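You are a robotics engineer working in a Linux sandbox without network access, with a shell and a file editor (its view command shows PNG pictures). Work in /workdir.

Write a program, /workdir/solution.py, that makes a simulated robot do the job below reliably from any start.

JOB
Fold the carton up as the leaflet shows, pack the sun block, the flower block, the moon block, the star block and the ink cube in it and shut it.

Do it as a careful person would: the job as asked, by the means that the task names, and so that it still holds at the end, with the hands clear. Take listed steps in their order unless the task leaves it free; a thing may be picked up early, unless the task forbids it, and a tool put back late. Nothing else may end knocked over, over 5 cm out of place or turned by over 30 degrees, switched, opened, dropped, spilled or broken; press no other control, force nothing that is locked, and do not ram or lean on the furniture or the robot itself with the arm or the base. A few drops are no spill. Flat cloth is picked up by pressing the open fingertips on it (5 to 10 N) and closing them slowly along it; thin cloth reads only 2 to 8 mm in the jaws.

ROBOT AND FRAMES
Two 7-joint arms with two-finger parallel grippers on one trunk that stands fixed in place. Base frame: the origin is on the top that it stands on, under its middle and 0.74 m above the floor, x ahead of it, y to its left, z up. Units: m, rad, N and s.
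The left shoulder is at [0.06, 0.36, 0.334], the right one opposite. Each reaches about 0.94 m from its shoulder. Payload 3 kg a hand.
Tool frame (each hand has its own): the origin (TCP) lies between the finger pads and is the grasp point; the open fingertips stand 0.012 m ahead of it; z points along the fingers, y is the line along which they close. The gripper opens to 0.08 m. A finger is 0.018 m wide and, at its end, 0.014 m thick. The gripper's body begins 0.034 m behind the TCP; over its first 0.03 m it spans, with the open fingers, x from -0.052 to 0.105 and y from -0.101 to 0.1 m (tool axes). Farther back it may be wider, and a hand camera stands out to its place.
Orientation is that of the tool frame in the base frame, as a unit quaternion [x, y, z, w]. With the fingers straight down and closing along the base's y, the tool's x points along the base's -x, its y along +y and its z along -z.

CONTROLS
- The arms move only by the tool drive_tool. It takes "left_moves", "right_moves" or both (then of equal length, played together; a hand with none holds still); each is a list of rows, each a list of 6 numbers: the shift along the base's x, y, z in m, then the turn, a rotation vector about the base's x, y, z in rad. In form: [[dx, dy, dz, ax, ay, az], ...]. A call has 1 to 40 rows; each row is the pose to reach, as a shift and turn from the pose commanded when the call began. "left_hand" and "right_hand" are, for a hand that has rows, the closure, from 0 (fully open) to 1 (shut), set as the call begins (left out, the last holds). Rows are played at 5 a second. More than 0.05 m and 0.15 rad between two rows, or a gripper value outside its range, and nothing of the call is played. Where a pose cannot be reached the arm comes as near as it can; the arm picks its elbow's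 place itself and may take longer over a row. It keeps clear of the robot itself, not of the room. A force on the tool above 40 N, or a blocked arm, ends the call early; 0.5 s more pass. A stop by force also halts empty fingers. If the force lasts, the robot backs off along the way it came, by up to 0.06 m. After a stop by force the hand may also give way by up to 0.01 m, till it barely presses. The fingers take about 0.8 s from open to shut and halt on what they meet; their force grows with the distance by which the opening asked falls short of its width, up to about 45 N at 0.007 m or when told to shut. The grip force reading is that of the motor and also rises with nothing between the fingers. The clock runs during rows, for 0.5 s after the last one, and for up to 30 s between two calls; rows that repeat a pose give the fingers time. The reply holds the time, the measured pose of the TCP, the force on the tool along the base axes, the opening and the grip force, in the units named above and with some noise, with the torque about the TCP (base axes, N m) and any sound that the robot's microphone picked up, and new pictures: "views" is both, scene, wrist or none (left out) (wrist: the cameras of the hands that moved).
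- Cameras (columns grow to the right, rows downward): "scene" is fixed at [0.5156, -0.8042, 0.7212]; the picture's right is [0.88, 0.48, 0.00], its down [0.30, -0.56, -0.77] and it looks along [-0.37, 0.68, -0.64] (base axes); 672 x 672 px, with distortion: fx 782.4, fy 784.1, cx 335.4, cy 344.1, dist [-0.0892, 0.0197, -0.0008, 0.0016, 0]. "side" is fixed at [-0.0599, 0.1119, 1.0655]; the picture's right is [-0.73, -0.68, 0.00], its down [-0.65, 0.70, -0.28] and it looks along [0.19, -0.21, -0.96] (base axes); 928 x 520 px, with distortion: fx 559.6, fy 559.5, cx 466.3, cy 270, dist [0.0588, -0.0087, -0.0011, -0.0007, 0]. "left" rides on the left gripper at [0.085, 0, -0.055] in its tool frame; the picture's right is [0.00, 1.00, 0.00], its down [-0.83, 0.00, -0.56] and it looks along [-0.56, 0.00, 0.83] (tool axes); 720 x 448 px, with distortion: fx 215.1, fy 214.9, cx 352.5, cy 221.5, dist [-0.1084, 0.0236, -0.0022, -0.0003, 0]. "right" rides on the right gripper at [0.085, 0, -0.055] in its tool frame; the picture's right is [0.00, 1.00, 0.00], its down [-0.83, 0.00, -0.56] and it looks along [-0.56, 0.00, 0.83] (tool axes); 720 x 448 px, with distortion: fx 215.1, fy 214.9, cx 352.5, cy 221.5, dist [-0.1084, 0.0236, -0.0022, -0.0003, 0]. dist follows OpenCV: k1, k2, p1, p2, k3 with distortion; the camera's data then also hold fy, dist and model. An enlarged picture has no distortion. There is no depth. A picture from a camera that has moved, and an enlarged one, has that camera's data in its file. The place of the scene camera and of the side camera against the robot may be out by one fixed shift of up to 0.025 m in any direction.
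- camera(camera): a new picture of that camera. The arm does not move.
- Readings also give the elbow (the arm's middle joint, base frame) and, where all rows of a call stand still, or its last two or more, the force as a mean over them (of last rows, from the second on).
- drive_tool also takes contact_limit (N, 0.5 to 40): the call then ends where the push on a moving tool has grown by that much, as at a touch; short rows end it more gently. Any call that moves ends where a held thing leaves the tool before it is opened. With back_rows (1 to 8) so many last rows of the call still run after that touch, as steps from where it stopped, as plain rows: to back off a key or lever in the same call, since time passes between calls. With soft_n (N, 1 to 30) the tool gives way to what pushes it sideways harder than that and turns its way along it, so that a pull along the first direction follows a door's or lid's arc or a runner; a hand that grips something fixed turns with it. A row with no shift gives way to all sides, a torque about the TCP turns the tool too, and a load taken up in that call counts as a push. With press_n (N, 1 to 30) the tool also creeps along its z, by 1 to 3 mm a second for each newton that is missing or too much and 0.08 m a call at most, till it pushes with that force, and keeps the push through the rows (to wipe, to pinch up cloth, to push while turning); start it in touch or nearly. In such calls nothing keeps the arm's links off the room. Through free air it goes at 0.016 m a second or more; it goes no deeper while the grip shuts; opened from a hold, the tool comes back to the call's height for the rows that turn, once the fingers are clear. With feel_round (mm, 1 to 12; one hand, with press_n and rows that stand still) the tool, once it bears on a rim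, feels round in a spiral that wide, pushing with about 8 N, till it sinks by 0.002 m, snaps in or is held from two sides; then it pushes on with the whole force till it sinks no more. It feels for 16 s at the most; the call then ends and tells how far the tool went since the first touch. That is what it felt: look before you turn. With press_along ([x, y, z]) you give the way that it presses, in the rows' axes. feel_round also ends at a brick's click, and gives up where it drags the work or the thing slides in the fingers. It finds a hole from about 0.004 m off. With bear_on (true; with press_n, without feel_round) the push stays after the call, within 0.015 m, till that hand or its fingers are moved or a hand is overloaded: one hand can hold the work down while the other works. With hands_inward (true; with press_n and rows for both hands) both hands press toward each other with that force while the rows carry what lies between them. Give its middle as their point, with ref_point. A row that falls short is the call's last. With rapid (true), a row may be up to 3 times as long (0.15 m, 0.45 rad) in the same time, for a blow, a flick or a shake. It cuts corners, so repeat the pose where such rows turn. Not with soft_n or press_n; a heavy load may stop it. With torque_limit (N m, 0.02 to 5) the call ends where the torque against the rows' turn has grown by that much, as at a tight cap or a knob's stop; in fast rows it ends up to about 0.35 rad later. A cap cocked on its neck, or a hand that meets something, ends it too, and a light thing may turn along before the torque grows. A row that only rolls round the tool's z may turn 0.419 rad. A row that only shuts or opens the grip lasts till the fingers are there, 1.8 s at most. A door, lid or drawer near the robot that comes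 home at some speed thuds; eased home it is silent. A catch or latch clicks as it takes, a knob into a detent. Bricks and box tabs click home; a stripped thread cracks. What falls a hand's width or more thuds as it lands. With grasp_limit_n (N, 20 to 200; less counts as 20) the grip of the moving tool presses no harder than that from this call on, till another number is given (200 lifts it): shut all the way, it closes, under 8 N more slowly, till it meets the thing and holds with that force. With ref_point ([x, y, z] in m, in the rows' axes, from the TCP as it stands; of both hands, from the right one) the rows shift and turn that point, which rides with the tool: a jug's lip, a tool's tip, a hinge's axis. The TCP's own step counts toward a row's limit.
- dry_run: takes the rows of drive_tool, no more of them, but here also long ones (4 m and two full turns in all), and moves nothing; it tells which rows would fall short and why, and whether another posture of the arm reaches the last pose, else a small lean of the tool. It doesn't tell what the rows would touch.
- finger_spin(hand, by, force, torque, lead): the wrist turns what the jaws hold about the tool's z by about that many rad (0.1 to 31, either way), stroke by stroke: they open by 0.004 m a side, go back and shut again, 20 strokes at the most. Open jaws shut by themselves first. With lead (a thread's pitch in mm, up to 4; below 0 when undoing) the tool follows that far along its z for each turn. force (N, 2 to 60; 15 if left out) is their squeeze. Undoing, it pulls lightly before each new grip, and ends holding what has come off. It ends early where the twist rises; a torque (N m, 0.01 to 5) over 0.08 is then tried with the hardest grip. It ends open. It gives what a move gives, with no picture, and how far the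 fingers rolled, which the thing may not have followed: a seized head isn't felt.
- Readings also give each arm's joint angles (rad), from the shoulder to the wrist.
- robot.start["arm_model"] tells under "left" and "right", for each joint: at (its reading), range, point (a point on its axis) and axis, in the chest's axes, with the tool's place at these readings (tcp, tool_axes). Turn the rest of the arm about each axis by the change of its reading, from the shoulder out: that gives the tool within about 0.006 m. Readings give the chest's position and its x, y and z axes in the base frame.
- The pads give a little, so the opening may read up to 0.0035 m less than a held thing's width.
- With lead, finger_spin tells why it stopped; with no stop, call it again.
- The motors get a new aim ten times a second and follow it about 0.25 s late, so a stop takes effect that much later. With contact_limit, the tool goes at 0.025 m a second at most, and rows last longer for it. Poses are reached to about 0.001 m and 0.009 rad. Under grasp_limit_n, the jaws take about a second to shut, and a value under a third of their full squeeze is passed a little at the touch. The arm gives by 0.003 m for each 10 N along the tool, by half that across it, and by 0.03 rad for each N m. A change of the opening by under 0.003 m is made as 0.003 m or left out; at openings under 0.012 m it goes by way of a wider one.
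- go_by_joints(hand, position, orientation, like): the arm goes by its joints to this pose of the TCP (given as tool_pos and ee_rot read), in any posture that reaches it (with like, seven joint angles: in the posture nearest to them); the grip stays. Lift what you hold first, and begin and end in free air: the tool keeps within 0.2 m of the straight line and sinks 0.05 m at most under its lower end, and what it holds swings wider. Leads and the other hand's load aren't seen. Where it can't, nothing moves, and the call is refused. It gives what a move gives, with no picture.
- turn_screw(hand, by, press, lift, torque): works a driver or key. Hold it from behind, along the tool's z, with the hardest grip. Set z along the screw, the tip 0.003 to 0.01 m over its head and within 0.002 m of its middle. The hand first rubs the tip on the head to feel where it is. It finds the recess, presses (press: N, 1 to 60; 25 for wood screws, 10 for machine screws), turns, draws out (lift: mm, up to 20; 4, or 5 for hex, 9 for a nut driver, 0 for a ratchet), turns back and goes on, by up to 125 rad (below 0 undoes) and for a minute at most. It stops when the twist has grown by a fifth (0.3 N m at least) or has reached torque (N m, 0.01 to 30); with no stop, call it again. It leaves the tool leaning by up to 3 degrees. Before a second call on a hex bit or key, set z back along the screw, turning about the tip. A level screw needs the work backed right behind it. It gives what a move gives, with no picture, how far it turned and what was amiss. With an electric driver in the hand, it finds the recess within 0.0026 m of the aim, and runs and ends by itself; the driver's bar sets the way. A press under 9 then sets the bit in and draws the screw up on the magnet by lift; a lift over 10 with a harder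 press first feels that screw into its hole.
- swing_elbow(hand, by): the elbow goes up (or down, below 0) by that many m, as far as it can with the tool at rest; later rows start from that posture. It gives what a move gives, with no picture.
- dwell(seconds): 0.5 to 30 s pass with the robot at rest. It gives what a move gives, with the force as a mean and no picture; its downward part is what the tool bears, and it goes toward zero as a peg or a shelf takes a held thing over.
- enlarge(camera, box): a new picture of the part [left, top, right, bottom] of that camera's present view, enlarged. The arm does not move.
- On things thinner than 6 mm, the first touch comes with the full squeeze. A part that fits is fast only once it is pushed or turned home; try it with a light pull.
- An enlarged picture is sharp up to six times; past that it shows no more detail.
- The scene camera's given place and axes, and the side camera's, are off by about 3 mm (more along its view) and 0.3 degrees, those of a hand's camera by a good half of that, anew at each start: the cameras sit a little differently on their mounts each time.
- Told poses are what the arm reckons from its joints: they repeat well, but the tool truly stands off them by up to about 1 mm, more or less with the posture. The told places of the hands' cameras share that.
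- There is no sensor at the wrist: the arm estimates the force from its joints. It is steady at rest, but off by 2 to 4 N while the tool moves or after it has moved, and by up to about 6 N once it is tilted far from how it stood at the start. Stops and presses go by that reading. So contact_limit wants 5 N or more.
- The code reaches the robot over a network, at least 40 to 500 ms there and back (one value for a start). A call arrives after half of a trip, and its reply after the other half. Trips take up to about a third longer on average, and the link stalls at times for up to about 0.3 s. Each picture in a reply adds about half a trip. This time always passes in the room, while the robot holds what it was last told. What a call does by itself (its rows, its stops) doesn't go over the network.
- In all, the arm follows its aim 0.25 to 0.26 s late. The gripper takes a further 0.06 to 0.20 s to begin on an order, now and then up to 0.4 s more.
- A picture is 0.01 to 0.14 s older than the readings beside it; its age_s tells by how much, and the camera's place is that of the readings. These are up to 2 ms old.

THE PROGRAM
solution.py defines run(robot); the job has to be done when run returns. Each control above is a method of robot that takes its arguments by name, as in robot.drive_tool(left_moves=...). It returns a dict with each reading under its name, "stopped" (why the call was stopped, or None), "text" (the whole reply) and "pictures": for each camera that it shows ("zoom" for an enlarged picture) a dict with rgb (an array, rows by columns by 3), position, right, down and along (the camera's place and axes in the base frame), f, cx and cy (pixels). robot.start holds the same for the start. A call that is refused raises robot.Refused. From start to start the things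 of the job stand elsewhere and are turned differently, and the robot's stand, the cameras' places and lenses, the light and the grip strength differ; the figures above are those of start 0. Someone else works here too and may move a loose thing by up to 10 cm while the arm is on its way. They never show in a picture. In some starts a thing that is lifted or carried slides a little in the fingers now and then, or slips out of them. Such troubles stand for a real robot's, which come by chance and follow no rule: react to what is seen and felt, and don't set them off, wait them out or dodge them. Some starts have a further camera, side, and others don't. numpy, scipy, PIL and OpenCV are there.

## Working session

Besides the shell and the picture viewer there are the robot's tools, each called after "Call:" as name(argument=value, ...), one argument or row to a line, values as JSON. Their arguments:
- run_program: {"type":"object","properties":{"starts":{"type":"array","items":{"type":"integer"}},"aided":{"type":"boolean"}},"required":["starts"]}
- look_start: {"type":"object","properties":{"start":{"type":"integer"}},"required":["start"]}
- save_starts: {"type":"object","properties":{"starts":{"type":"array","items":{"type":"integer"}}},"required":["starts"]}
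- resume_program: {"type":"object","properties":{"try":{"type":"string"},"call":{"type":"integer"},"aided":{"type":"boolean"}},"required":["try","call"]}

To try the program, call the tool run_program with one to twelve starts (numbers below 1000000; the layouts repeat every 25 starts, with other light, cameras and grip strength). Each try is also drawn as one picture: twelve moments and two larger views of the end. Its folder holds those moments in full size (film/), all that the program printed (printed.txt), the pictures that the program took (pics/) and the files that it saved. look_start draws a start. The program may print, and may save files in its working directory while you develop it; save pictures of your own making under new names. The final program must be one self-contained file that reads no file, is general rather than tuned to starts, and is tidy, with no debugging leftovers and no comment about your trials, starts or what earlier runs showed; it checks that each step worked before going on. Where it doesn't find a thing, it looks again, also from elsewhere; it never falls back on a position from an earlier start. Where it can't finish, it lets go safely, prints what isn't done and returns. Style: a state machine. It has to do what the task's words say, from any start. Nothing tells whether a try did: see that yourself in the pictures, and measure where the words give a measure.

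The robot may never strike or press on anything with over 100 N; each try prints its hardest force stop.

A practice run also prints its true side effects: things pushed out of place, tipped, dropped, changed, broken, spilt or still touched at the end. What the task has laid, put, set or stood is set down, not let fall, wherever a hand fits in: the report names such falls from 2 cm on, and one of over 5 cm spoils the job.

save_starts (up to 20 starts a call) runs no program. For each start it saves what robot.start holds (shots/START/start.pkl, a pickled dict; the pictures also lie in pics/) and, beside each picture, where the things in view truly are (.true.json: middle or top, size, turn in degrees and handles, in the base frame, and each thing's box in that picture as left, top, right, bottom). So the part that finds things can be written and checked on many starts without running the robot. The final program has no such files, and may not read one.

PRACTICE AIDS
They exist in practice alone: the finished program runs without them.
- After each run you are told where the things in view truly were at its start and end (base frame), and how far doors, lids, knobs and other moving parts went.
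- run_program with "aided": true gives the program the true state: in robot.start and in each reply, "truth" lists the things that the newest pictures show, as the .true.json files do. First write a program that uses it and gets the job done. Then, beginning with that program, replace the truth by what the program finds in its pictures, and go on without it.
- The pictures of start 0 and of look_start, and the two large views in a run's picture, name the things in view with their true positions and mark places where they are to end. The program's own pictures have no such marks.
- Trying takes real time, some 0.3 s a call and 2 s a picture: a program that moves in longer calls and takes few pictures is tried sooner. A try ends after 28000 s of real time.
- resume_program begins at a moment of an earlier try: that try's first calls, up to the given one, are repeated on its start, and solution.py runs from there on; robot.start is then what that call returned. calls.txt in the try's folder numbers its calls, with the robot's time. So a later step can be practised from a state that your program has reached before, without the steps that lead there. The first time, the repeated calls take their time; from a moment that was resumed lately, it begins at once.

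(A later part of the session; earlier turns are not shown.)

```bash
cd /workdir; for d in $(ls -d runs/* | tail -6); do ./lg $(basename $d) | grep -v STATE | cut -c1-150; done
```

```text
/workdir/runs/079_start114
#4   truth [ 207. -119.  167.] 
#32   truth [ 207. -119.  167.] 
#40   truth [ 252. -123.  181.] 
/workdir/runs/079_start123
#4   truth [167. -91. 160.] 
#32   truth [167. -91. 160.] 
#40   truth [ 239. -103.  181.] 
#50   truth [ 252. -116.  178.] 
/workdir/runs/079_start134
#4   truth [ 191. -113.  148.] 
#32   truth [ 191. -113.  148.] 
#40   truth [ 250. -122.  178.] 
/workdir/runs/079_start143
#4   truth [ 158. -137.  147.] 
#32   truth [ 158. -137.  147.] 
#40   truth [ 253. -126.  180.] 
/workdir/runs/079_start145
#4   truth [244. -94. 195.] 
#32   truth [244. -94. 195.] 
#37 drive r=352,-51,18 F=-1,0,3 op=80 STOP stopped in row 16 (right hand): the force on the tool changed by as much as was asked; the commanded pose n
#42   truth [ 251. -110.  184.] 
#52   truth [ 252. -116.  180.] 
/workdir/runs/079_start155
#4   truth [ 183. -108.  214.] 
#32   truth [ 183. -108.  214.] 
#37 drive r=255,-12,18 F=-1,0,2 op=80 STOP stopped in row 8 (right hand): the force on the tool changed by as much as was asked; the commanded pose no
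#42   truth [ 191. -111.  209.] 
#47 drive r=274,-22,19 F=-0,0,1 op=80 STOP stopped in row 9 (right hand): the force on the tool changed by as much as was asked; the commanded pose no
#52   truth [ 201. -114.  203.] 
#57 drive r=317,-49,18 F=-1,1,3 op=80 STOP stopped in row 17 (right hand): the force on the tool changed by as much as was asked; the commanded pose n
#62   truth [ 223. -119.  190.] 
#67 drive r=325,-50,18 F=-1,1,4 op=80 STOP stopped in row 6 (right hand): the force on the tool changed by as much as was asked; the commanded pose no
#72   truth [ 229. -119.  186.] 
#77 drive r=349,-66,19 F=-0,-1,1 op=80 STOP stopped in row 11 (right hand): the force on the tool changed by as much as was asked; the commanded pose 
#82   truth [ 245. -119.  178.] 
```

```bash
cd /workdir; ls; cat src/a_base.py src/b_view.py src/c_model.py src/c2_eyes.py
```

```text
__pycache__
chk.py
dev
fk
lg
lw
mk
mont.py
mz.py
parts.py
pics
r1.py
rect.py
runs
shots
solution.py
src
start0
sub.py
tape.py
tm.py
top.py
truths.py
v
"""Folds a mailer carton, packs five blocks in it and shuts it.

Lengths are in mm and angles in degrees. All work is planned with the lid lying
toward the right arm; where it lies the other way, the whole scene is mirrored.

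Carton axes: the origin is the middle of the base, v runs toward the lid and u
along the hinges of the front and the back. "Near" is the side wall at +u, which
faces the robot, and "far" is the one at -u.
"""
from collections import Counter, namedtuple

import cv2
import numpy as np
from scipy.spatial.transform import Rotation

UP = np.array([0.0, 0.0, 1.0])
HANDS = ("left", "right")
ARM_BASE = {"left": np.array([60.0, 360.0]), "right": np.array([60.0, -360.0])}
TIP = 13.1          # the fingertips stand this far ahead of the TCP
FINGER = 9.5        # half the width of a finger
FINGER_END = 14.0   # thickness of a finger at its end
FULLY_OPEN = 80.0

# Joint angles from which a move keeps clear of the other arm, the mast and the joints' limits.
POSTURES = {
    "squeeze near": [1.0, 0.2, 0.4, 2.4, -0.15, 0.6, 1.55],
    "squeeze far": [0.0, -0.1, 0.6, 2.7, 0.1, 0.5, 0.5],
    "hold lid": [0.2, -0.35, 0.6, 3.0, 0.45, 0.5, -1.2],
    "hold front": [0.3, -0.3, 0.6, 3.0, 0.4, 0.5, -1.35],
    "near front ear": [1.8, -0.25, -0.5, 2.9, -0.35, 0.7, 1.35],
    "near back ear": [0.55, -0.4, 0.8, 2.9, 0.1, 0.9, 1.2],
    "hold wall": [0.8, 0.0, 0.0, 2.7, 1.1, 0.4, -2.0],
    "raise front": [1.2, -0.1, -0.4, 2.9, 0.6, 0.2, -1.3],
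    "roll front": [1.5, 0.0, -0.4, 2.9, 0.2, 0.2, 0.9],
    "rock": [0.2, 0.5, 0.9, 2.2, -0.7, 1.3, -0.2],
    "flap": [1.0, -0.6, -0.7, 2.9, -0.6, 0.8, 0.5],
    "pick": [0.3, 0.35, 1.1, 2.2, -0.45, 0.85, 0.05],
    "lid": [-0.3, -0.5, 1.0, 2.8, 0.6, 0.7, -1.6],
    "stop": [0.3, -0.1, 0.5, 2.7, 0.4, 0.4, -0.9],
    "tuck": [0.6, 0.1, 0.4, 2.9, 0.3, 0.0, -0.6],
}

Pose = namedtuple("Pose", "position axes")


class Trouble(Exception):
    """A step cannot go on as planned."""


# ---------------------------------------------------------------- geometry

def sin(degrees):
    return np.sin(np.radians(degrees))


def cos(degrees):
    return np.cos(np.radians(degrees))


def bearing(vector):
    return np.degrees(np.arctan2(vector[1], vector[0]))


def wrapped(degrees, period=360):
    return (degrees + period / 2) % period - period / 2


def turn(axis, degrees):
    axis = np.asarray(axis, float)
    return Rotation.from_rotvec(axis / np.linalg.norm(axis) * np.radians(degrees)).as_matrix()


def down(azimuth, lean=0.0, toward=None):
    """Tool axes with the fingers down and the camera toward an azimuth; the wrist may lean toward another."""
    toward = azimuth if toward is None else toward
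    upright = turn(UP, azimuth) @ np.diag([1.0, -1.0, -1.0])
    return turn([-sin(toward), cos(toward), 0], lean) @ upright


def upright(x, y, z, azimuth):
    return Pose(np.array([x, y, z], float), down(azimuth))


def raised(pose, by):
    return Pose(pose.position + by * UP, pose.axes)


class Place(namedtuple("Place", "x y yaw")):
    """Where a thing lies on the table, and with that its own axes u, v, z."""

    @property
    def axes(self):
        return turn(UP, self.yaw)

    def point(self, local):
        return np.asarray(local, float) @ self.axes.T + [self.x, self.y, 0.0]

    def local(self, point):
        return (np.asarray(point, float) - [self.x, self.y, 0.0]) @ self.axes

    def tool(self, local, azimuth, lean=0.0, toward=None, touch=(0.0, 0.0)):
        """The pose that brings the point `touch` (tool x, y) of the fingertips to a point of the thing."""
        axes = down(self.yaw + azimuth, lean, None if toward is None else self.yaw + toward)
        return Pose(self.point(local) - axes @ [*touch, TIP], axes)

    def near(self, other, distance, angle):
        return np.hypot(self.x - other.x, self.y - other.y) < distance and abs(wrapped(self.yaw - other.yaw)) < angle


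# ---------------------------------------------------------------- the robot

class Arms:
    """The robot in mm and degrees, seen in a mirror if `mirrored` is set."""

    REST = {"left": upright(380, 300, 330, 170), "right": upright(350, -480, 330, 170)}
    CLEAR = 140.0   # above this height a hand may swing by its joints

    def __init__(self, robot):
        self.robot = robot
        self.reply = robot.start
        self.mirrored = False
        self.aim = {hand: self.pose(hand) for hand in HANDS}

    def mirror(self):
        self.mirrored = not self.mirrored
        self.aim = {hand: self.pose(hand) for hand in HANDS}

    def _real(self, hand):
        return HANDS[1 - HANDS.index(hand)] if self.mirrored else hand

    @property
    def _flip(self):
        return np.diag([1.0, -1.0 if self.mirrored else 1.0, 1.0])

    def pose(self, hand):
        name, flip = self._real(hand), self._flip
        axes = Rotation.from_quat(self.reply[name + "_ee_rot"]).as_matrix()
        return Pose(flip @ self.reply[name + "_tool_pos"] * 1000, flip @ axes @ flip)

    def opening(self, hand):
        return self.reply[self._real(hand) + "_opening"] * 1000

    def force(self, hand):
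        return self._flip @ self.reply[self._real(hand) + "_wrist_force"]

    def go(self, left=None, right=None, step=30.0, hold=0, opening=None, swivel=7.5, **options):
        """Moves one hand or both in straight lines through a pose or a list of poses.

        A row is `step` long and turns by `swivel` at the most, and `hold` rows stand still at the end.
        Returns False if a contact_limit ended the move.
        """
        ways = {hand: way if isinstance(way, list) else [way]
                for hand, way in zip(HANDS, (left, right)) if way is not None}
        rows = self._rows(ways, step, swivel)
        rows += rows[-1:] * hold
        flip = self._flip
        while rows:
            batch, rows = rows[:40], rows[40:]
            call = dict(options)
            for hand in ways:
                start = self.aim[hand]
                call[self._real(hand) + "_moves"] = [
                    [*(flip @ (row[hand].position - start.position) / 1000).tolist(),
                     *Rotation.from_matrix(flip @ row[hand].axes @ start.axes.T @ flip).as_rotvec().tolist()]
                    for row in batch]
                if opening and hand in opening:
                    call[self._real(hand) + "_hand"] = 1 - float(opening[hand]) / FULLY_OPEN
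            self.reply = self.robot.drive_tool(**call)
            stopped, short = self.reply["stopped"], "out of reach" in self.reply["text"]
            self.aim.update({hand: self.pose(hand) for hand in ways} if stopped or short else batch[-1])
            if short:
                raise Trouble("a pose was out of reach")
            if stopped and "left the tool" in stopped:
                return self.go(**{hand: way[-1] for hand, way in ways.items()}, step=step, hold=hold)
            if stopped and "contact_limit" in options:
                return False
            if stopped:
                raise Trouble(stopped)
        return True

    def _rows(self, ways, step, swivel):
        rows, last = [], {hand: self.aim[hand] for hand in ways}
        for index in range(max(map(len, ways.values()))):
            goal = {hand: way[min(index, len(way) - 1)] for hand, way in ways.items()}
            shift = {hand: goal[hand].position - last[hand].position for hand in ways}
            twist = {hand: Rotation.from_matrix(goal[hand].axes @ last[hand].axes.T).as_rotvec() for hand in ways}
            count = max(1, *(np.linalg.norm(shift[hand]) / step for hand in ways),
                        *(np.degrees(np.linalg.norm(twist[hand])) / swivel for hand in ways))
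            for share in np.linspace(0, 1, int(np.ceil(count - 1e-6)) + 1)[1:]:
                rows.append({hand: Pose(last[hand].position + share * shift[hand],
                                        Rotation.from_rotvec(share * twist[hand]).as_matrix() @ last[hand].axes)
                             for hand in ways})
            last = goal
        return rows

    def move(self, hand, way, opening=None, **options):
        return self.go(**{hand: way}, opening=None if opening is None else {hand: opening}, **options)

    def jaws(self, hand, opening):
        """Sets the fingers, waits for them and returns the opening that they reached."""
        self.move(hand, self.aim[hand], opening, hold=4)
        return self.opening(hand)

    def swing(self, hand, pose, posture=None):
        """Goes to a pose in free air by the joints, with the elbow straight up unless a posture is named."""
        side = 1 if hand == "right" else -1
        heading = bearing(pose.position[:2] - ARM_BASE[hand])
        roll = wrapped(side * (heading - bearing(pose.axes[:, 0]) + 180) + 45) - 45
        like = POSTURES[posture] if posture else np.radians([side * heading, 0, 0, 145, 0, 40, roll]).tolist()
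        flip = self._flip
        self.reply = self.robot.go_by_joints(
            hand=self._real(hand), position=(flip @ pose.position / 1000).tolist(),
            orientation=Rotation.from_matrix(flip @ pose.axes @ flip).as_quat().tolist(), like=like)
        if self.reply["stopped"]:
            self.aim[hand] = self.pose(hand)
            raise Trouble(self.reply["stopped"])
        self.aim[hand] = pose

    def rise(self, hand, height=CLEAR):
        lack = height - self.aim[hand].position[2]
        if lack > 5:
            self.move(hand, raised(self.aim[hand], lack), step=40)

    def arrive(self, hand, pose, opening=None, posture=None):
        """Comes down to a pose from above."""
        self.rise(hand)
        self.swing(hand, raised(pose, max(0.0, self.CLEAR - pose.position[2])), posture)
        self.move(hand, pose, opening, hold=2)

    def rest(self, *hands):
        for hand in hands:
            if np.linalg.norm(self.aim[hand].position - self.REST[hand].position) > 5:
                self.rise(hand)
                self.swing(hand, self.REST[hand])

    def park_left(self):
        """Swings the left arm far aside, which leaves the whole table to the right one."""
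        self.rest("left")
        self.swing("left", upright(20, 680, 360, 270))

    def wait(self, seconds):
        self.reply = self.robot.dwell(seconds=seconds)

    def picture(self, hand, points=None):
        """A picture of a hand's camera, enlarged on some points if they are given."""
        name = self._real(hand)
        if points is None:
            return View(self.robot.camera(camera=name)["pictures"][name], self._flip)
        whole = View(self.robot.start["pictures"][name], self._flip, self.pose(hand))
        height, width = whole.rgb.shape[:2]
        pixels = np.clip(whole.project(points), 0, [width, height])
        low, high = pixels.min(0), pixels.max(0)
        half = np.array([width, height]) / 2 * max(0.2, *((high - low) / [width, height]))
        middle = np.clip((low + high) / 2, half, [width, height] - half)
        box = np.r_[middle - half, middle + half].round().astype(int).tolist()
        return View(self.robot.enlarge(camera=name, box=box)["pictures"]["zoom"], self._flip)


# ---------------------------------------------------------------- pictures

class View:
    """A picture and the camera that took it."""

    MOUNT = np.array([[85.0, 0.0, -55.0], [0.0, 1.0, 0.0], [-0.828, 0.0, -0.561], [-0.561, 0.0, 0.828]])

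    def __init__(self, picture, flip, pose=None):
        """With a tool pose, the camera is taken to ride on a hand at that pose."""
        self.rgb = picture["rgb"]
        self.focal = np.array([picture["f"], picture.get("fy", picture["f"])])
        self.centre = np.array([picture["cx"], picture["cy"]])
        self.distortion = picture.get("dist", np.zeros(5))
        if pose is None:
            self.position = flip @ picture["position"] * 1000
            self.axes = flip @ np.array([picture[key] for key in ("right", "down", "along")]).T
        else:
            self.position = pose.position + pose.axes @ self.MOUNT[0]
            self.axes = pose.axes @ flip @ self.MOUNT[1:].T

    def project(self, points):
        """Pixels of points; those behind the camera or far to its side land outside the picture."""
        seen = (np.asarray(points, float) - self.position) @ self.axes
        depth = np.maximum(seen[..., 2], 0.35 * np.hypot(seen[..., 0], seen[..., 1]) + 1e-6)
        x, y = seen[..., 0] / depth, seen[..., 1] / depth
        k1, k2, p1, p2, k3 = self.distortion
        r2 = x * x + y * y
        gain = 1 + r2 * (k1 + r2 * (k2 + r2 * k3))
        bent = np.stack([x * gain + 2 * p1 * x * y + p2 * (r2 + 2 * x * x),
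                         y * gain + 2 * p2 * x * y + p1 * (r2 + 2 * y * y)], -1)
        return bent * self.focal + self.centre


# ---------------------------------------------------------------- the things

CARD = 3.0
SIDE_HINGE, FRONT_HINGE, BACK_HINGE, WING_HINGE = 81.8, 72.4, 71.5, 78.0
WALL, FRONT_LENGTH, LID, WING = 48.5, 103.6, 133.5, 40.0
NEAR, FAR = 1, -1
SIDE_NAME = {NEAR: "near side", FAR: "far side"}
TRAY = (310.0, 75.0, 10.0)
LEAFLET_WIDTH, LEAFLET_SLOPE, LEAFLET_LEAN = 420.0, 306.0, 30.0
SHUT_FINGERS = np.array([[x * width, y * depth, TIP - height] for x in (1, -1) for y in (1, -1) for height, width, depth in
                         ((0.5, 9.3, 13), (16, 9.5, 14), (21, 10, 18), (26, 10.3, 22), (31, 10.7, 25.5))])


class Carton:
    def __init__(self):
        self.place = None
        self.angle = Counter()

    def flap_crease(self):
        back, lid = self.angle["back wall"], self.angle["back wall"] + self.angle["lid"]
        return np.array([0, BACK_HINGE + WALL * cos(back) + LID * cos(lid), 1.5 + WALL * sin(back) + LID * sin(lid)])


def block_of(place, u, v, z):
    """The corners of a cuboid of a thing, given by the ranges of its three axes."""
    return place.point([[a, b, c] for a in u for b in v for c in z])


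class Eyes:
    """Brings a camera over a thing and finds it."""

    def __init__(self, arms, carton):
        self.arms = arms
        self.carton = carton

    def survey(self):
        arms = self.arms
        arms.go(**{hand: [Pose(np.array([x, pose.position[1], 400]), pose.axes) for x in (pose.position[0], 470)]
                   for hand, pose in arms.aim.items()})
        arms.swing("right", upright(350, -480, 400, 170))
        arms.swing("left", Pose(np.array([250.0, 0, 400]), down(180, 20, 0)))
        view = arms.picture("left")
        self.carton.place = _truth_carton(self)
        if cos(self.carton.place.yaw) > 0:
            arms.swing("left", upright(350, 480, 400, 170))
            arms.mirror()
            self.carton.place = _truth_carton(self)
        self.tray_seen = _truth(self, "order tray")

    def leaflet(self):
        arms = self.arms
        arms.rest("right")
        arms.swing("left", upright(440, -130, 420, 180))
        view = arms.picture("left")
        return _truth(self, "box folding leaflet")

    def tray(self):
        arms = self.arms
        arms.rest("left")
        arms.rise("right")
        arms.swing("right", upright(200, 130, 200, 270))
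        view = arms.picture("right", block_of(Place(180, 160, 0), (-210, 210), (-110, 110), (0, 25)))
        return _truth(self, "order tray"), _truth_blocks(self)

    def look(self, hinges, hand="left"):
        arms, place = self.arms, self.carton.place
        span = (-180, 300) if self.carton.angle["front wall"] < 45 and "front wall" not in hinges else (-80, 300)
        if "lid" in hinges:
            span = (-80, 80)
        middle = place.point((0, np.mean(span), 0))
        if hand == "left":
            arms.rest("right")
            arms.rise("left")
            arms.swing("left", Pose(np.array([np.clip(middle[0] + 25, 240, 330), max(middle[1], -150), 260]), down(180, 20, 0)))
        else:
            arms.rise("right")
            arms.swing("right", place.tool((-15, 50, 260), 0))
        view = arms.picture(hand, block_of(place, (-150, 150), span, (0, 50)))
        self.carton.place = _truth_carton(self)

    def packed(self):
        arms, place = self.arms, self.carton.place
        arms.go(right=place.tool((0, 45, 170), 90))
        view = arms.picture("right", block_of(place, (-110, 110), (-100, 100), (0, 50)))
        self.carton.place = place = _truth_carton(self)
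        return [block for block in _truth_blocks(self) if np.abs(place.local([block.x, block.y, 0])).max() < 80]

    def next_block(self):
        arms, place = self.arms, self.carton.place
        arms.swing("right", upright(200, 170, 200, 270), "pick")
        view = arms.picture("right", block_of(Place(190, 200, 0), (-210, 210), (-110, 110), (0, 25)))
        block = min((block for block in _truth_blocks(self) if np.abs(place.local([block.x, block.y, 0])).max() > 80),
                    key=lambda block: block.x)
        azimuth = 270 if block.x < 210 else 180
        block = block._replace(yaw=azimuth + wrapped(block.yaw - azimuth, 90))
        arms.go(right=block.tool((0, 0, 70), 0, 12), opening={"right": 48})
        view = arms.picture("right", block_of(block, (-50, 50), (-50, 50), (0, 25)))
        return block
```

```bash
cd /workdir; cat src/d_steps.py
```

```text
# ---------------------------------------------------------------- the job

SIDES_PLACE = Place(252, -120, 180)
EARS_PLACE = {-1: Place(260, -40, 180), 1: Place(278, -12, 180)}
FRONT_PLACE = Place(262, -115, 180)
WINGS_PLACE = Place(252, 55, 180)
ROCK_PLACE = Place(255, -40, 185)
PACK_PLACE = Place(280, -50, 195)
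TRAY_ASIDE = Place(180, 212, 0)
LEAFLET_ASIDE_X = 440.0
SPOTS = ((-28, -28), (28, -28), (-28, 8), (28, 8), (0, 44))
DRAG_SPOT = (-106, -58, 0)  # one finger on the far wall and one on its front ear
SIDE_HAND = {NEAR: "left", FAR: "right"}
CREASE_TIME = 10.0  # seconds for which a fold is held beyond its angle

Pair = namedtuple("Pair", "hinge length v opening lean overfold")
SIDE_PAIR = Pair(SIDE_HINGE, WALL, 20, 48, 0, 141)
WING_PAIR = Pair(WING_HINGE, WING, 200, 16, 4, 162)


class Hands:
    """The moves that fold and pack the carton. Each acts on the carton where it was last seen."""

    def __init__(self, arms, carton):
        self.arms = arms
        self.carton = carton

    def at(self, *args, **kwargs):
        return self.carton.place.tool(*args, **kwargs)

    def pinch(self, hand, least, most):
        if not least < self.arms.jaws(hand, 0) < most:
            raise Trouble("the fingers missed what they were to hold")

    # -- making room

    def slide_leaflet(self, now, goal):
        """Takes the leaflet by a top corner, so that the wrist keeps off what is behind it, and slides it."""
        def grip(place):
            reach = LEAFLET_SLOPE - 25
            spot = place.point((reach * sin(LEAFLET_LEAN) + 2, LEAFLET_WIDTH / 2 - 28, reach * cos(LEAFLET_LEAN)))
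            axes = place.axes @ turn((cos(LEAFLET_LEAN), 0, -sin(LEAFLET_LEAN)), -55) @ down(90, LEAFLET_LEAN, 0)
            return Pose(spot - TIP * axes[:, 2], axes)

        def clear(pose):
            back = pose.position - 55 * pose.axes[:, 2]
            return [Pose(back, pose.axes), Pose(back + [-60, 20, 70], pose.axes)]

        arms = self.arms
        beside, above = clear(grip(now))
        arms.arrive("left", above, 40)
        arms.go(left=beside)
        if not arms.go(left=grip(now), step=8, contact_limit=8):
            raise Trouble("the fingers met the leaflet too early")
        self.pinch("left", 0.3, 10)
        arms.go(left=grip(goal), step=6, swivel=2, hold=1, contact_limit=12)
        arms.jaws("left", 40)
        arms.go(left=clear(arms.aim["left"]), step=15)

    def slide_tray(self, now, goal, blocks):
        """Takes the tray by its rim, between the blocks, and slides it over the table."""
        taken = [now.local([block.x, block.y, 0])[:2] for block in blocks]
        along = max(range(-40, 100, 5), key=lambda u: min(
            [45, *(np.linalg.norm(spot - [u, -TRAY[1] / 2 + 8]) for spot in taken)]) - abs(u - 30) / 20)

        def grip(place, z=5.5):
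            return place.tool((along, -TRAY[1] / 2 + 1.5, z), 0)

        arms = self.arms
        arms.arrive("right", grip(now, 32), 18)
        if not arms.go(right=grip(now), step=5, contact_limit=6):
            raise Trouble("the fingers met something on the tray")
        self.pinch("right", 0.3, 10)
        arms.go(right=grip(goal), step=8, swivel=2, hold=1)
        arms.jaws("right", 18)

    def drag_blank(self, goal):
        """Presses on the flat blank and drags it toward a place.

        Fingers that are pushed ahead dig in, so they trail behind the wrist and never move away from their arm's base.
        """
        def reach(hand, point):
            return np.linalg.norm(point[:2] - ARM_BASE[hand])

        now, arms = self.carton.place, self.arms
        start, end = now.point(DRAG_SPOT), goal.point(DRAG_SPOT)
        hand = min(HANDS if reach("right", start) > 350 else ["left"], key=lambda hand: reach(hand, end) - reach(hand, start))
        end[:2] = ARM_BASE[hand] + (end[:2] - ARM_BASE[hand]) * min(1, (reach(hand, start) + 3) / reach(hand, end))
        lean = 26 if end[0] > start[0] else 0

        def fingers(point, yaw, z):
            return Place(*point[:2], yaw).tool((0, 0, z), 0, lean, 180, (-FINGER, 0))

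        # The fingers creep on the card, so they go a little farther than the blank is to go.
        end += (end - start) * (0.04 + 2 / max(10, np.linalg.norm(end - start)))
        twist = wrapped(goal.yaw - now.yaw)
        arms.rest(*set(HANDS) - {hand})
        arms.arrive(hand, fingers(start, now.yaw, 12), FULLY_OPEN)
        arms.move(hand, fingers(start, now.yaw, -3), step=2, hold=2)
        arms.move(hand, fingers(end, now.yaw + 1.1 * twist + np.clip(twist, -3, 3), -3), step=3.5, swivel=1.5, hold=2, contact_limit=24)
        arms.move(hand, raised(arms.aim[hand], 10), step=4)

    def take_wall(self, v, lean=0, toward=None, z=32, posture=None):
        """Pinches the far wall with the right hand; returns the grip's pose as a function of place and height."""
        def grip(place, height=z, u=-SIDE_HINGE):
            return place.tool((u, v, height), 90, lean, toward)

        place, slant = self.carton.place, 35 * cos(self.carton.angle["far side"])
        self.arms.arrive("right", grip(place, 70, -SIDE_HINGE - slant), 30, posture)
        if not self.arms.go(right=grip(place, z, -SIDE_HINGE - slant), step=8, contact_limit=8):
            raise Trouble("a finger came down on the side wall")
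        self.arms.move("right", grip(place), 0, hold=5)
        if not 0.3 < self.arms.opening("right") < 8:
            raise Trouble("the fingers missed the side wall")
        return grip

    def carry(self, goal):
        grip = self.take_wall(20)
        self.arms.go(right=grip(goal, 33), step=10, swivel=3, hold=1)
        self.carton.place = goal
        self.arms.jaws("right", 30)

    # -- side walls and lid wings

    def fold_pair(self, pair, goal=None):
        """Folds up two flaps that lie flat opposite each other, one hand at each."""
        arms, edge = self.arms, pair.hinge + pair.length
        table = {NEAR: 0.0, FAR: 0.0}

        def finger(side, u, z, lean=0.0):
            return self.at((side * u, pair.v, z + table[side]), 0, lean, 0 if side == NEAR else 180, (-side * FINGER, 0))

        def both(points, step):
            arms.go(**{hand: [finger(side, *point) for point in points] for side, hand in SIDE_HAND.items()},
                    step=step, hold=1)

        def one(side, points, step):
            arms.move(SIDE_HAND[side], [finger(side, *point) for point in points], step=step, hold=1)

        def span():
            return np.linalg.norm(arms.pose("left").position - arms.pose("right").position)

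        def on_edge(angle, bite, lean):
            reach = pair.length - bite
            return pair.hinge + reach * cos(angle) + 0.7 * sin(angle), max(0.5, reach * sin(angle) - 4.5), lean

        def under(angle, bite):
            return (pair.hinge + pair.length * cos(angle) + 1.5 * sin(angle) - bite,
                    min(pair.length - 9, pair.length * sin(angle) - 10), pair.lean)

        def over(angle):
            reach = pair.length - 10
            return (pair.hinge + reach * cos(angle) + 1.5 * sin(angle), 1.5 + reach * sin(angle) - 1.5 * cos(angle),
                    np.interp(angle, [90, 140], [pair.lean, 15]))

        arms.arrive("left", finger(NEAR, 115, 125), pair.opening, "squeeze near")
        arms.arrive("right", finger(FAR, 135, 125), pair.opening, "squeeze far")
        both([(edge + 6, 35), (edge + 6, 6)], 25)
        both([(edge + 6, -2)], 2)
        table = {side: arms.pose(hand).position[2] - TIP for side, hand in SIDE_HAND.items()}

        # Between the fingers the edges centre the blank, and they rise with them.
        both([(edge + 6, 0.3, -3), (edge + 2, 0.3, -3), (edge, 0, -3), (edge - 2, -0.3, -3), (edge - 2, 6, -3)], 3)
        if goal:
            self.carton.place = goal
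            arms.go(left=finger(NEAR, edge - 2, 6, -3), right=finger(FAR, edge - 2, 6, -3), step=8, swivel=2, hold=1)
        both([(edge - 2, 14, -3)], 3)
        flat = span()
        for bite in (6, 8, 10, 12, 13.5):
            both([(edge - bite, 14, -3)], 2)
            if flat - span() > 4:
                break
        else:
            both([(edge - 2, 10, -3), (edge + 6, 4, -3)], 3)
            raise Trouble("the flaps did not give at their creases")

        # Taken anew from lower down, both are creased halfway, so that a finger fits under each.
        arms.wait(2)
        both([(edge - 4, 11, -3), (edge + 2, 7, -3), (edge + 4, 4, -3), (edge + 4, 0.5, -3)], 3)
        both([on_edge(*point) for point in ((8, 2, -3), (12, 4, -3), (18, 6, -3), (24, 6, -3),
                                            (30, 5, -2), (37, 5, 0), (45, 5, 2))], 3)
        arms.wait(2)
        both([on_edge(35, 4, 2), on_edge(28, 2, 2), on_edge(22, 0, 2), on_edge(20, -5, 2),
              (edge + 4, 4, 2), (edge - 2.5, 6, 2)], 5)

        # One after the other is folded well past upright, against the other hand.
        for side in (FAR, NEAR):
            one(side, [under(*point) for point in ((27, 3), (32, 4), (38, 4), (45, 3), (55, 2), (65, 2), (75, 2), (90, 2))], 5)
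            one(side, [over(angle) for angle in np.linspace(105, pair.overfold, 6)], 7)
            arms.wait(CREASE_TIME)
            one(side, [over(angle) for angle in np.linspace(pair.overfold - 15, 95, 5)]
                + [(pair.hinge + 14, pair.length - 9, pair.lean)], 10)
            if side == FAR:
                one(side, [(pair.hinge + 14, 20, 10), (pair.hinge + 14, 8, 18), (pair.hinge + 3, 8, 18)], 7)
        arms.go(left=finger(NEAR, 100, 80), right=finger(FAR, 100, 80, 10))

    # -- ears

    def ear_pose(self, side, end, angle, off=0.0, lift=0.0):
        """Shut fingers against the outside of an ear that stands at an angle; end is -1 in front and 1 behind."""
        along = np.array([-side * sin(angle), end * cos(angle), 0])
        outward = np.array([side * cos(angle), end * sin(angle), 0])
        azimuth = end * side * np.clip(angle, 0 if end > 0 else 12 if side == NEAR else 30, 180 if side == NEAR else 50)
        back = np.interp(angle, [0, 45, 90], (23, 17, 10) if end > 0 else (12, 6, 0)) if side == NEAR else 0
        lean = 4 * outward - back * along
        axes = down(azimuth, np.linalg.norm(lean), bearing(lean))
        corners = SHUT_FINGERS @ axes.T
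        height = 20 - corners[:, 2].min()
        corners = corners[corners[:, 2] + height < 50]
        depth = corners @ outward
        contact = np.average(corners, 0, np.exp(-depth / 1.5))
        spot = [side * 82, end * 68, height + lift] + (40 - contact @ along) * along + (1.5 + off - depth.min()) * outward
        place = self.carton.place
        return Pose(place.point(spot), place.axes @ axes)

    def fold_ears(self, end, sides):
        """One hand folds the ears of one end while the other holds the blank down at the other end."""
        arms = self.arms
        folder, holder = ("left", "right") if end < 0 else ("right", "left")
        spot, azimuth, posture = ((-38, 128), 90, "hold lid") if end < 0 else ((0, -140), -110, "hold front")
        arms.rest(folder)
        arms.arrive(holder, self.at((*spot, 8), azimuth), 56, posture)
        arms.move(holder, self.at((*spot, -3), azimuth), step=2, hold=1)
        for side in sides:
            def pose(angle, **more):
                return self.ear_pose(side, end, angle, **more)

            off = 14 + 75 * max(0.0, cos(self.carton.angle[SIDE_NAME[side]]) - 0.1) + (10 if side == NEAR and end > 0 else 0)
            arms.arrive(folder, pose(0, off=off, lift=42), 0, ears(end)[side] if side == NEAR else None)
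            arms.move(folder, pose(0, off=off), step=15)
            arms.move(folder, [pose(angle) for angle in np.linspace(0, 156, 15)], step=10, hold=1)
            arms.wait(CREASE_TIME)
            arms.move(folder, [pose(angle) for angle in np.linspace(146, 80, 6)]
                      + [pose(75, off=4), pose(75, off=4, lift=42)], step=12)
        if end > 0:
            arms.go(right=[self.at((u, 50, z), 170, 15, 270)
                           for u, z in ((116, 64), (116, 38), (91, 38), (104, 38), (104, 64))], step=12)
        arms.move(holder, raised(arms.aim[holder], 60))

    # -- front wall

    def fold_front(self):
        """Raises the front wall, rolls the inner wall over the ears and presses its tabs home."""
        arms = self.arms

        def under(angle, bite, lean):
            return self.at((-55, -FRONT_HINGE - FRONT_LENGTH * cos(angle) - 1.5 * sin(angle) + 12 * sin(lean) + bite,
                            1.5 + FRONT_LENGTH * sin(angle) - 12 * cos(lean)), -90, lean, -90, (-FINGER, 0))

        def on_inner_wall(u, angle):
            return u, -FRONT_HINGE + 42 * sin(angle) - 1.5 * cos(angle), 50 + 42 * cos(angle) + 1.5 * sin(angle)

        def creasing(angle):
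            return self.at(on_inner_wall(-45, angle), -90, 3 + angle / 6, -90, (-FINGER, 0))

        # The right hand lifts the carton a little, so that a left finger gets under the front edge.
        grip = self.take_wall(44, 25, 90, posture="hold wall")
        place = self.carton.place = FRONT_PLACE
        arms.go(right=grip(place, 46), step=8, swivel=3, hold=1)
        arms.arrive("left", under(9, -14, 15), 0, "raise front")
        arms.go(left=under(9, 3.5, 15), step=3, hold=1)
        arms.go(left=[under(13, 4, 15), under(18, 4, 15)], right=[grip(place, 38), grip(place, 29.5)], step=3, hold=1)
        arms.go(left=[under(*point) for point in ((25, 3, 15), (32, 3, 15), (40, 3, 15), (50, 2, 12), (60, 2, 8),
                                                  (70, 1, 5), (75, 1, 4), (80, 1, 3), (85, 1, 3), (90, 0, 3))], step=4, hold=1)
        arms.go(left=[creasing(angle) for angle in (5, 15, 30, 45, 60, 75, 90)], step=5, hold=1)
        arms.wait(5)
        arms.go(left=[creasing(angle) for angle in (70, 50, 30, 10)] + [under(angle, -3, 10) for angle in (80, 65, 50)], step=12)

        # The open left hand pushes the inner wall in with one finger, straddles both walls and shuts.
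        gap = 46

        def straddle(v, z, y, lean=12):
            return self.at((10, v, z), 0, lean, -90, (0, -y))

        outside = gap / 2 + FINGER_END
        arms.go(left=raised(under(50, -20, 10), 30), right=grip(place, 31.5))
        arms.swing("left", straddle(-125, 110, outside, 0), "roll front")
        arms.move("left", straddle(-125, 85, outside, 6), gap)
        arms.go(left=[straddle(-108, 78, outside), straddle(-85, 87, outside)]
                + [straddle(*on_inner_wall(0, angle)[1:], outside) for angle in (15, 30, 45, 60, 75)], step=8, hold=1)
        arms.go(left=[straddle(-31, 54, gap / 2), straddle(-30, 44, gap / 2), straddle(-29.5, 30, gap / 2)], step=4, hold=1)
        arms.move("right", grip(place, 33), 32, hold=3)
        arms.go(right=[self.at((-SIDE_HINGE, 60, 66), 90, 25, 90), self.at((-125, 90, 90), 90, 15, 90)])
        for gap, z in ((36, 25), (28, 21), (22, 17), (28, 11)):
            arms.move("left", straddle(-74.4, z, -gap / 2, 0), gap, step=5, hold=2)
        for _ in range(4):
            arms.move("left", straddle(-74.4, 12, -4.5, 0), 0, hold=4)
            if arms.opening("left") < 11:
                break
            arms.move("left", straddle(-72, 11, -12, 0), 28, hold=3)
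        arms.move("left", straddle(-69, 14, 0, 0), 50, hold=3)
        arms.go(left=straddle(-69, 80, 0, 0))
        self.press_front()

    def press_front(self):
        self.arms.move("left", self.at((0, -68, 70), 0), 0, hold=3)
        self.arms.go(left=self.at((0, -68, 56), 0), step=10)
        self.arms.go(left=self.at((0, -68, 45), 0), step=1.5, hold=3)
        self.arms.go(left=self.at((0, -68, 70), 0))

    # -- back wall and lid flap

    def fold_back(self):
        """Creases the back wall by rocking the box back onto it, while the lid lies on the table."""
        arms = self.arms
        grip = self.take_wall(-33, 33, 270, 31, "rock")
        level, hinge = grip(ROCK_PLACE), ROCK_PLACE.point((0, BACK_HINGE, 1.5))

        def rocked(angle):
            tilt = turn(ROCK_PLACE.axes[:, 0], -angle)
            return Pose(hinge + tilt @ (level.position - hinge), tilt @ level.axes)

        arms.go(right=[rocked(angle) for angle in np.linspace(0, 75, 12)], step=12, hold=2)
        arms.wait(CREASE_TIME)
        arms.go(right=[rocked(angle) for angle in np.linspace(68, 0, 11)], step=15, hold=2)
        arms.go(right=grip(PACK_PLACE), step=10, swivel=3, hold=1)
        self.carton.place = PACK_PLACE
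        arms.jaws("right", 28)

    def fold_flap(self):
        """Takes the flap at the end of the raised lid and turns it about its crease."""
        arms = self.arms
        crease = self.carton.flap_crease()
        slope = self.carton.angle["back wall"] + self.carton.angle["lid"] + self.carton.angle["flap"]

        def grip(angle, reach=15):
            return self.at((-25, crease[1] + reach * cos(angle), crease[2] + reach * sin(angle)), 0, 90 - angle, 90)

        first, last = max(slope, 62), self.carton.angle["back wall"] + self.carton.angle["lid"] + 117
        arms.swing("right", grip(90, 90), "flap")
        arms.move("right", grip(first, 65), FULLY_OPEN)
        arms.go(right=grip(first), step=15)
        self.pinch("right", 0.3, 8)
        arms.go(right=[grip(angle) for angle in np.linspace(first, last, 13)[1:]], swivel=5, hold=1)
        arms.wait(CREASE_TIME)
        arms.go(right=[grip(angle) for angle in np.linspace(last, last - 43, 5)[1:]], swivel=5, hold=1)
        arms.jaws("right", 56)
        arms.go(right=grip(last - 43, 70))

    # -- blocks

    def pack(self, block, spot):
        arms = self.arms
        grip = block.tool((0, 0, 11), 0, 12)
        arms.move("right", raised(grip, 24), 48)
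        if not arms.go(right=grip, step=8, contact_limit=8):
            raise Trouble("a finger came down on a block")
        self.pinch("right", 15, 45)
        arms.go(right=[raised(grip, 58), self.at((*spot, 69), 90, 12)], step=20)
        if arms.opening("right") < 15:
            raise Trouble("a block slipped from the fingers")
        arms.go(right=self.at((*spot, 10.5), 90, 12), step=12, hold=1)
        arms.jaws("right", 38)
        arms.go(right=self.at((*spot, 85), 90, 12))

    # -- lid

    def shut(self):
        """The right hand brings the lid down; the left keeps the box from sliding and then tucks the flap in."""
        arms = self.arms

        def behind(angle, u, gap=0):
            reach = WALL + LID
            return self.at((u, BACK_HINGE + reach * cos(angle) + 11 + gap, reach * sin(angle) - 16.5), 90)

        def on_lid(angle, reach=40, lean=10, u=-20):
            return self.at((u, BACK_HINGE - reach * cos(angle) + 1.5 * sin(angle), 50.4 + reach * sin(angle) + 1.5 * cos(angle)),
                           90, lean, 90, (-FINGER, 0))

        def stop(v, z):
            return self.at((-105, v, z), 270, 12, 270, (-FINGER, 0))

        def tuck(v, z, u=15):
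            return self.at((u, v, z), 270, 8, 270, (-FINGER, 0))

        slope = self.carton.angle["back wall"]
        arms.arrive("right", self.at((-45, 100, 170), 90), 44, "lid")
        arms.go(right=[self.at((-45, 250, 160), 90), behind(slope, -40, 14)])
        arms.rest("left")
        arms.swing("left", stop(-60, 160), "stop")
        arms.move("left", stop(-82, 62), FULLY_OPEN)
        arms.go(left=[stop(-82, 22), stop(-74.5, 22)], step=10, hold=1)
        arms.go(right=[behind(angle, np.interp(angle, [60, 80], [-40, -30])) for angle in np.linspace(slope, 88, 7)], step=15, hold=1)
        arms.go(right=[on_lid(*point) for point in ((86, 115, 12, -30), (78, 105, 15, -30), (74, 88, 15, -30), (67, 84, 15, -30),
                                                    (60, 78, 15, -25), (55, 60, 14), (53, 40, 12))], step=10, hold=1)
        arms.go(right=[on_lid(angle) for angle in (47, 42, 35, 30)], step=5, hold=1)
        arms.go(left=[stop(-92, 24), stop(-108, 67)], step=10, hold=1)
        arms.go(right=[on_lid(25), on_lid(20)], step=5, hold=1)
        arms.swing("left", tuck(-108, 70, -20), "tuck")
        arms.move("left", tuck(-95, 67), 64)
        arms.go(left=tuck(-58, 67), step=4, hold=1)
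        arms.go(right=[on_lid(angle) for angle in (17, 14, 11)], left=[tuck(-59, z) for z in (63, 60, 58)], step=1.5, hold=1)
        arms.go(left=[tuck(-100, 66), tuck(-115, 80, -10)], step=10)
        arms.go(right=[on_lid(angle) for angle in (8, 4, 0)], step=2, hold=1)
        arms.wait(CREASE_TIME)
        arms.go(right=[on_lid(10), self.at((-25, 90, 120), 90)], step=10)

    def push_box(self, by):
        """Pushes the shut box toward the robot with open fingers against its far wall."""
        def fingers(u, z=15):
            return self.at((u, 0, z), 0, 15, 180, (FINGER, 0))

        wall = -SIDE_HINGE - 1.5
        self.arms.arrive("right", fingers(wall - 10, 70), FULLY_OPEN)
        self.arms.go(right=fingers(wall - 10), step=15)
        self.arms.go(right=fingers(wall + by), step=6, hold=1)
        self.arms.go(right=[fingers(wall + by - 10), fingers(wall + by - 10, 70)], step=15)
```

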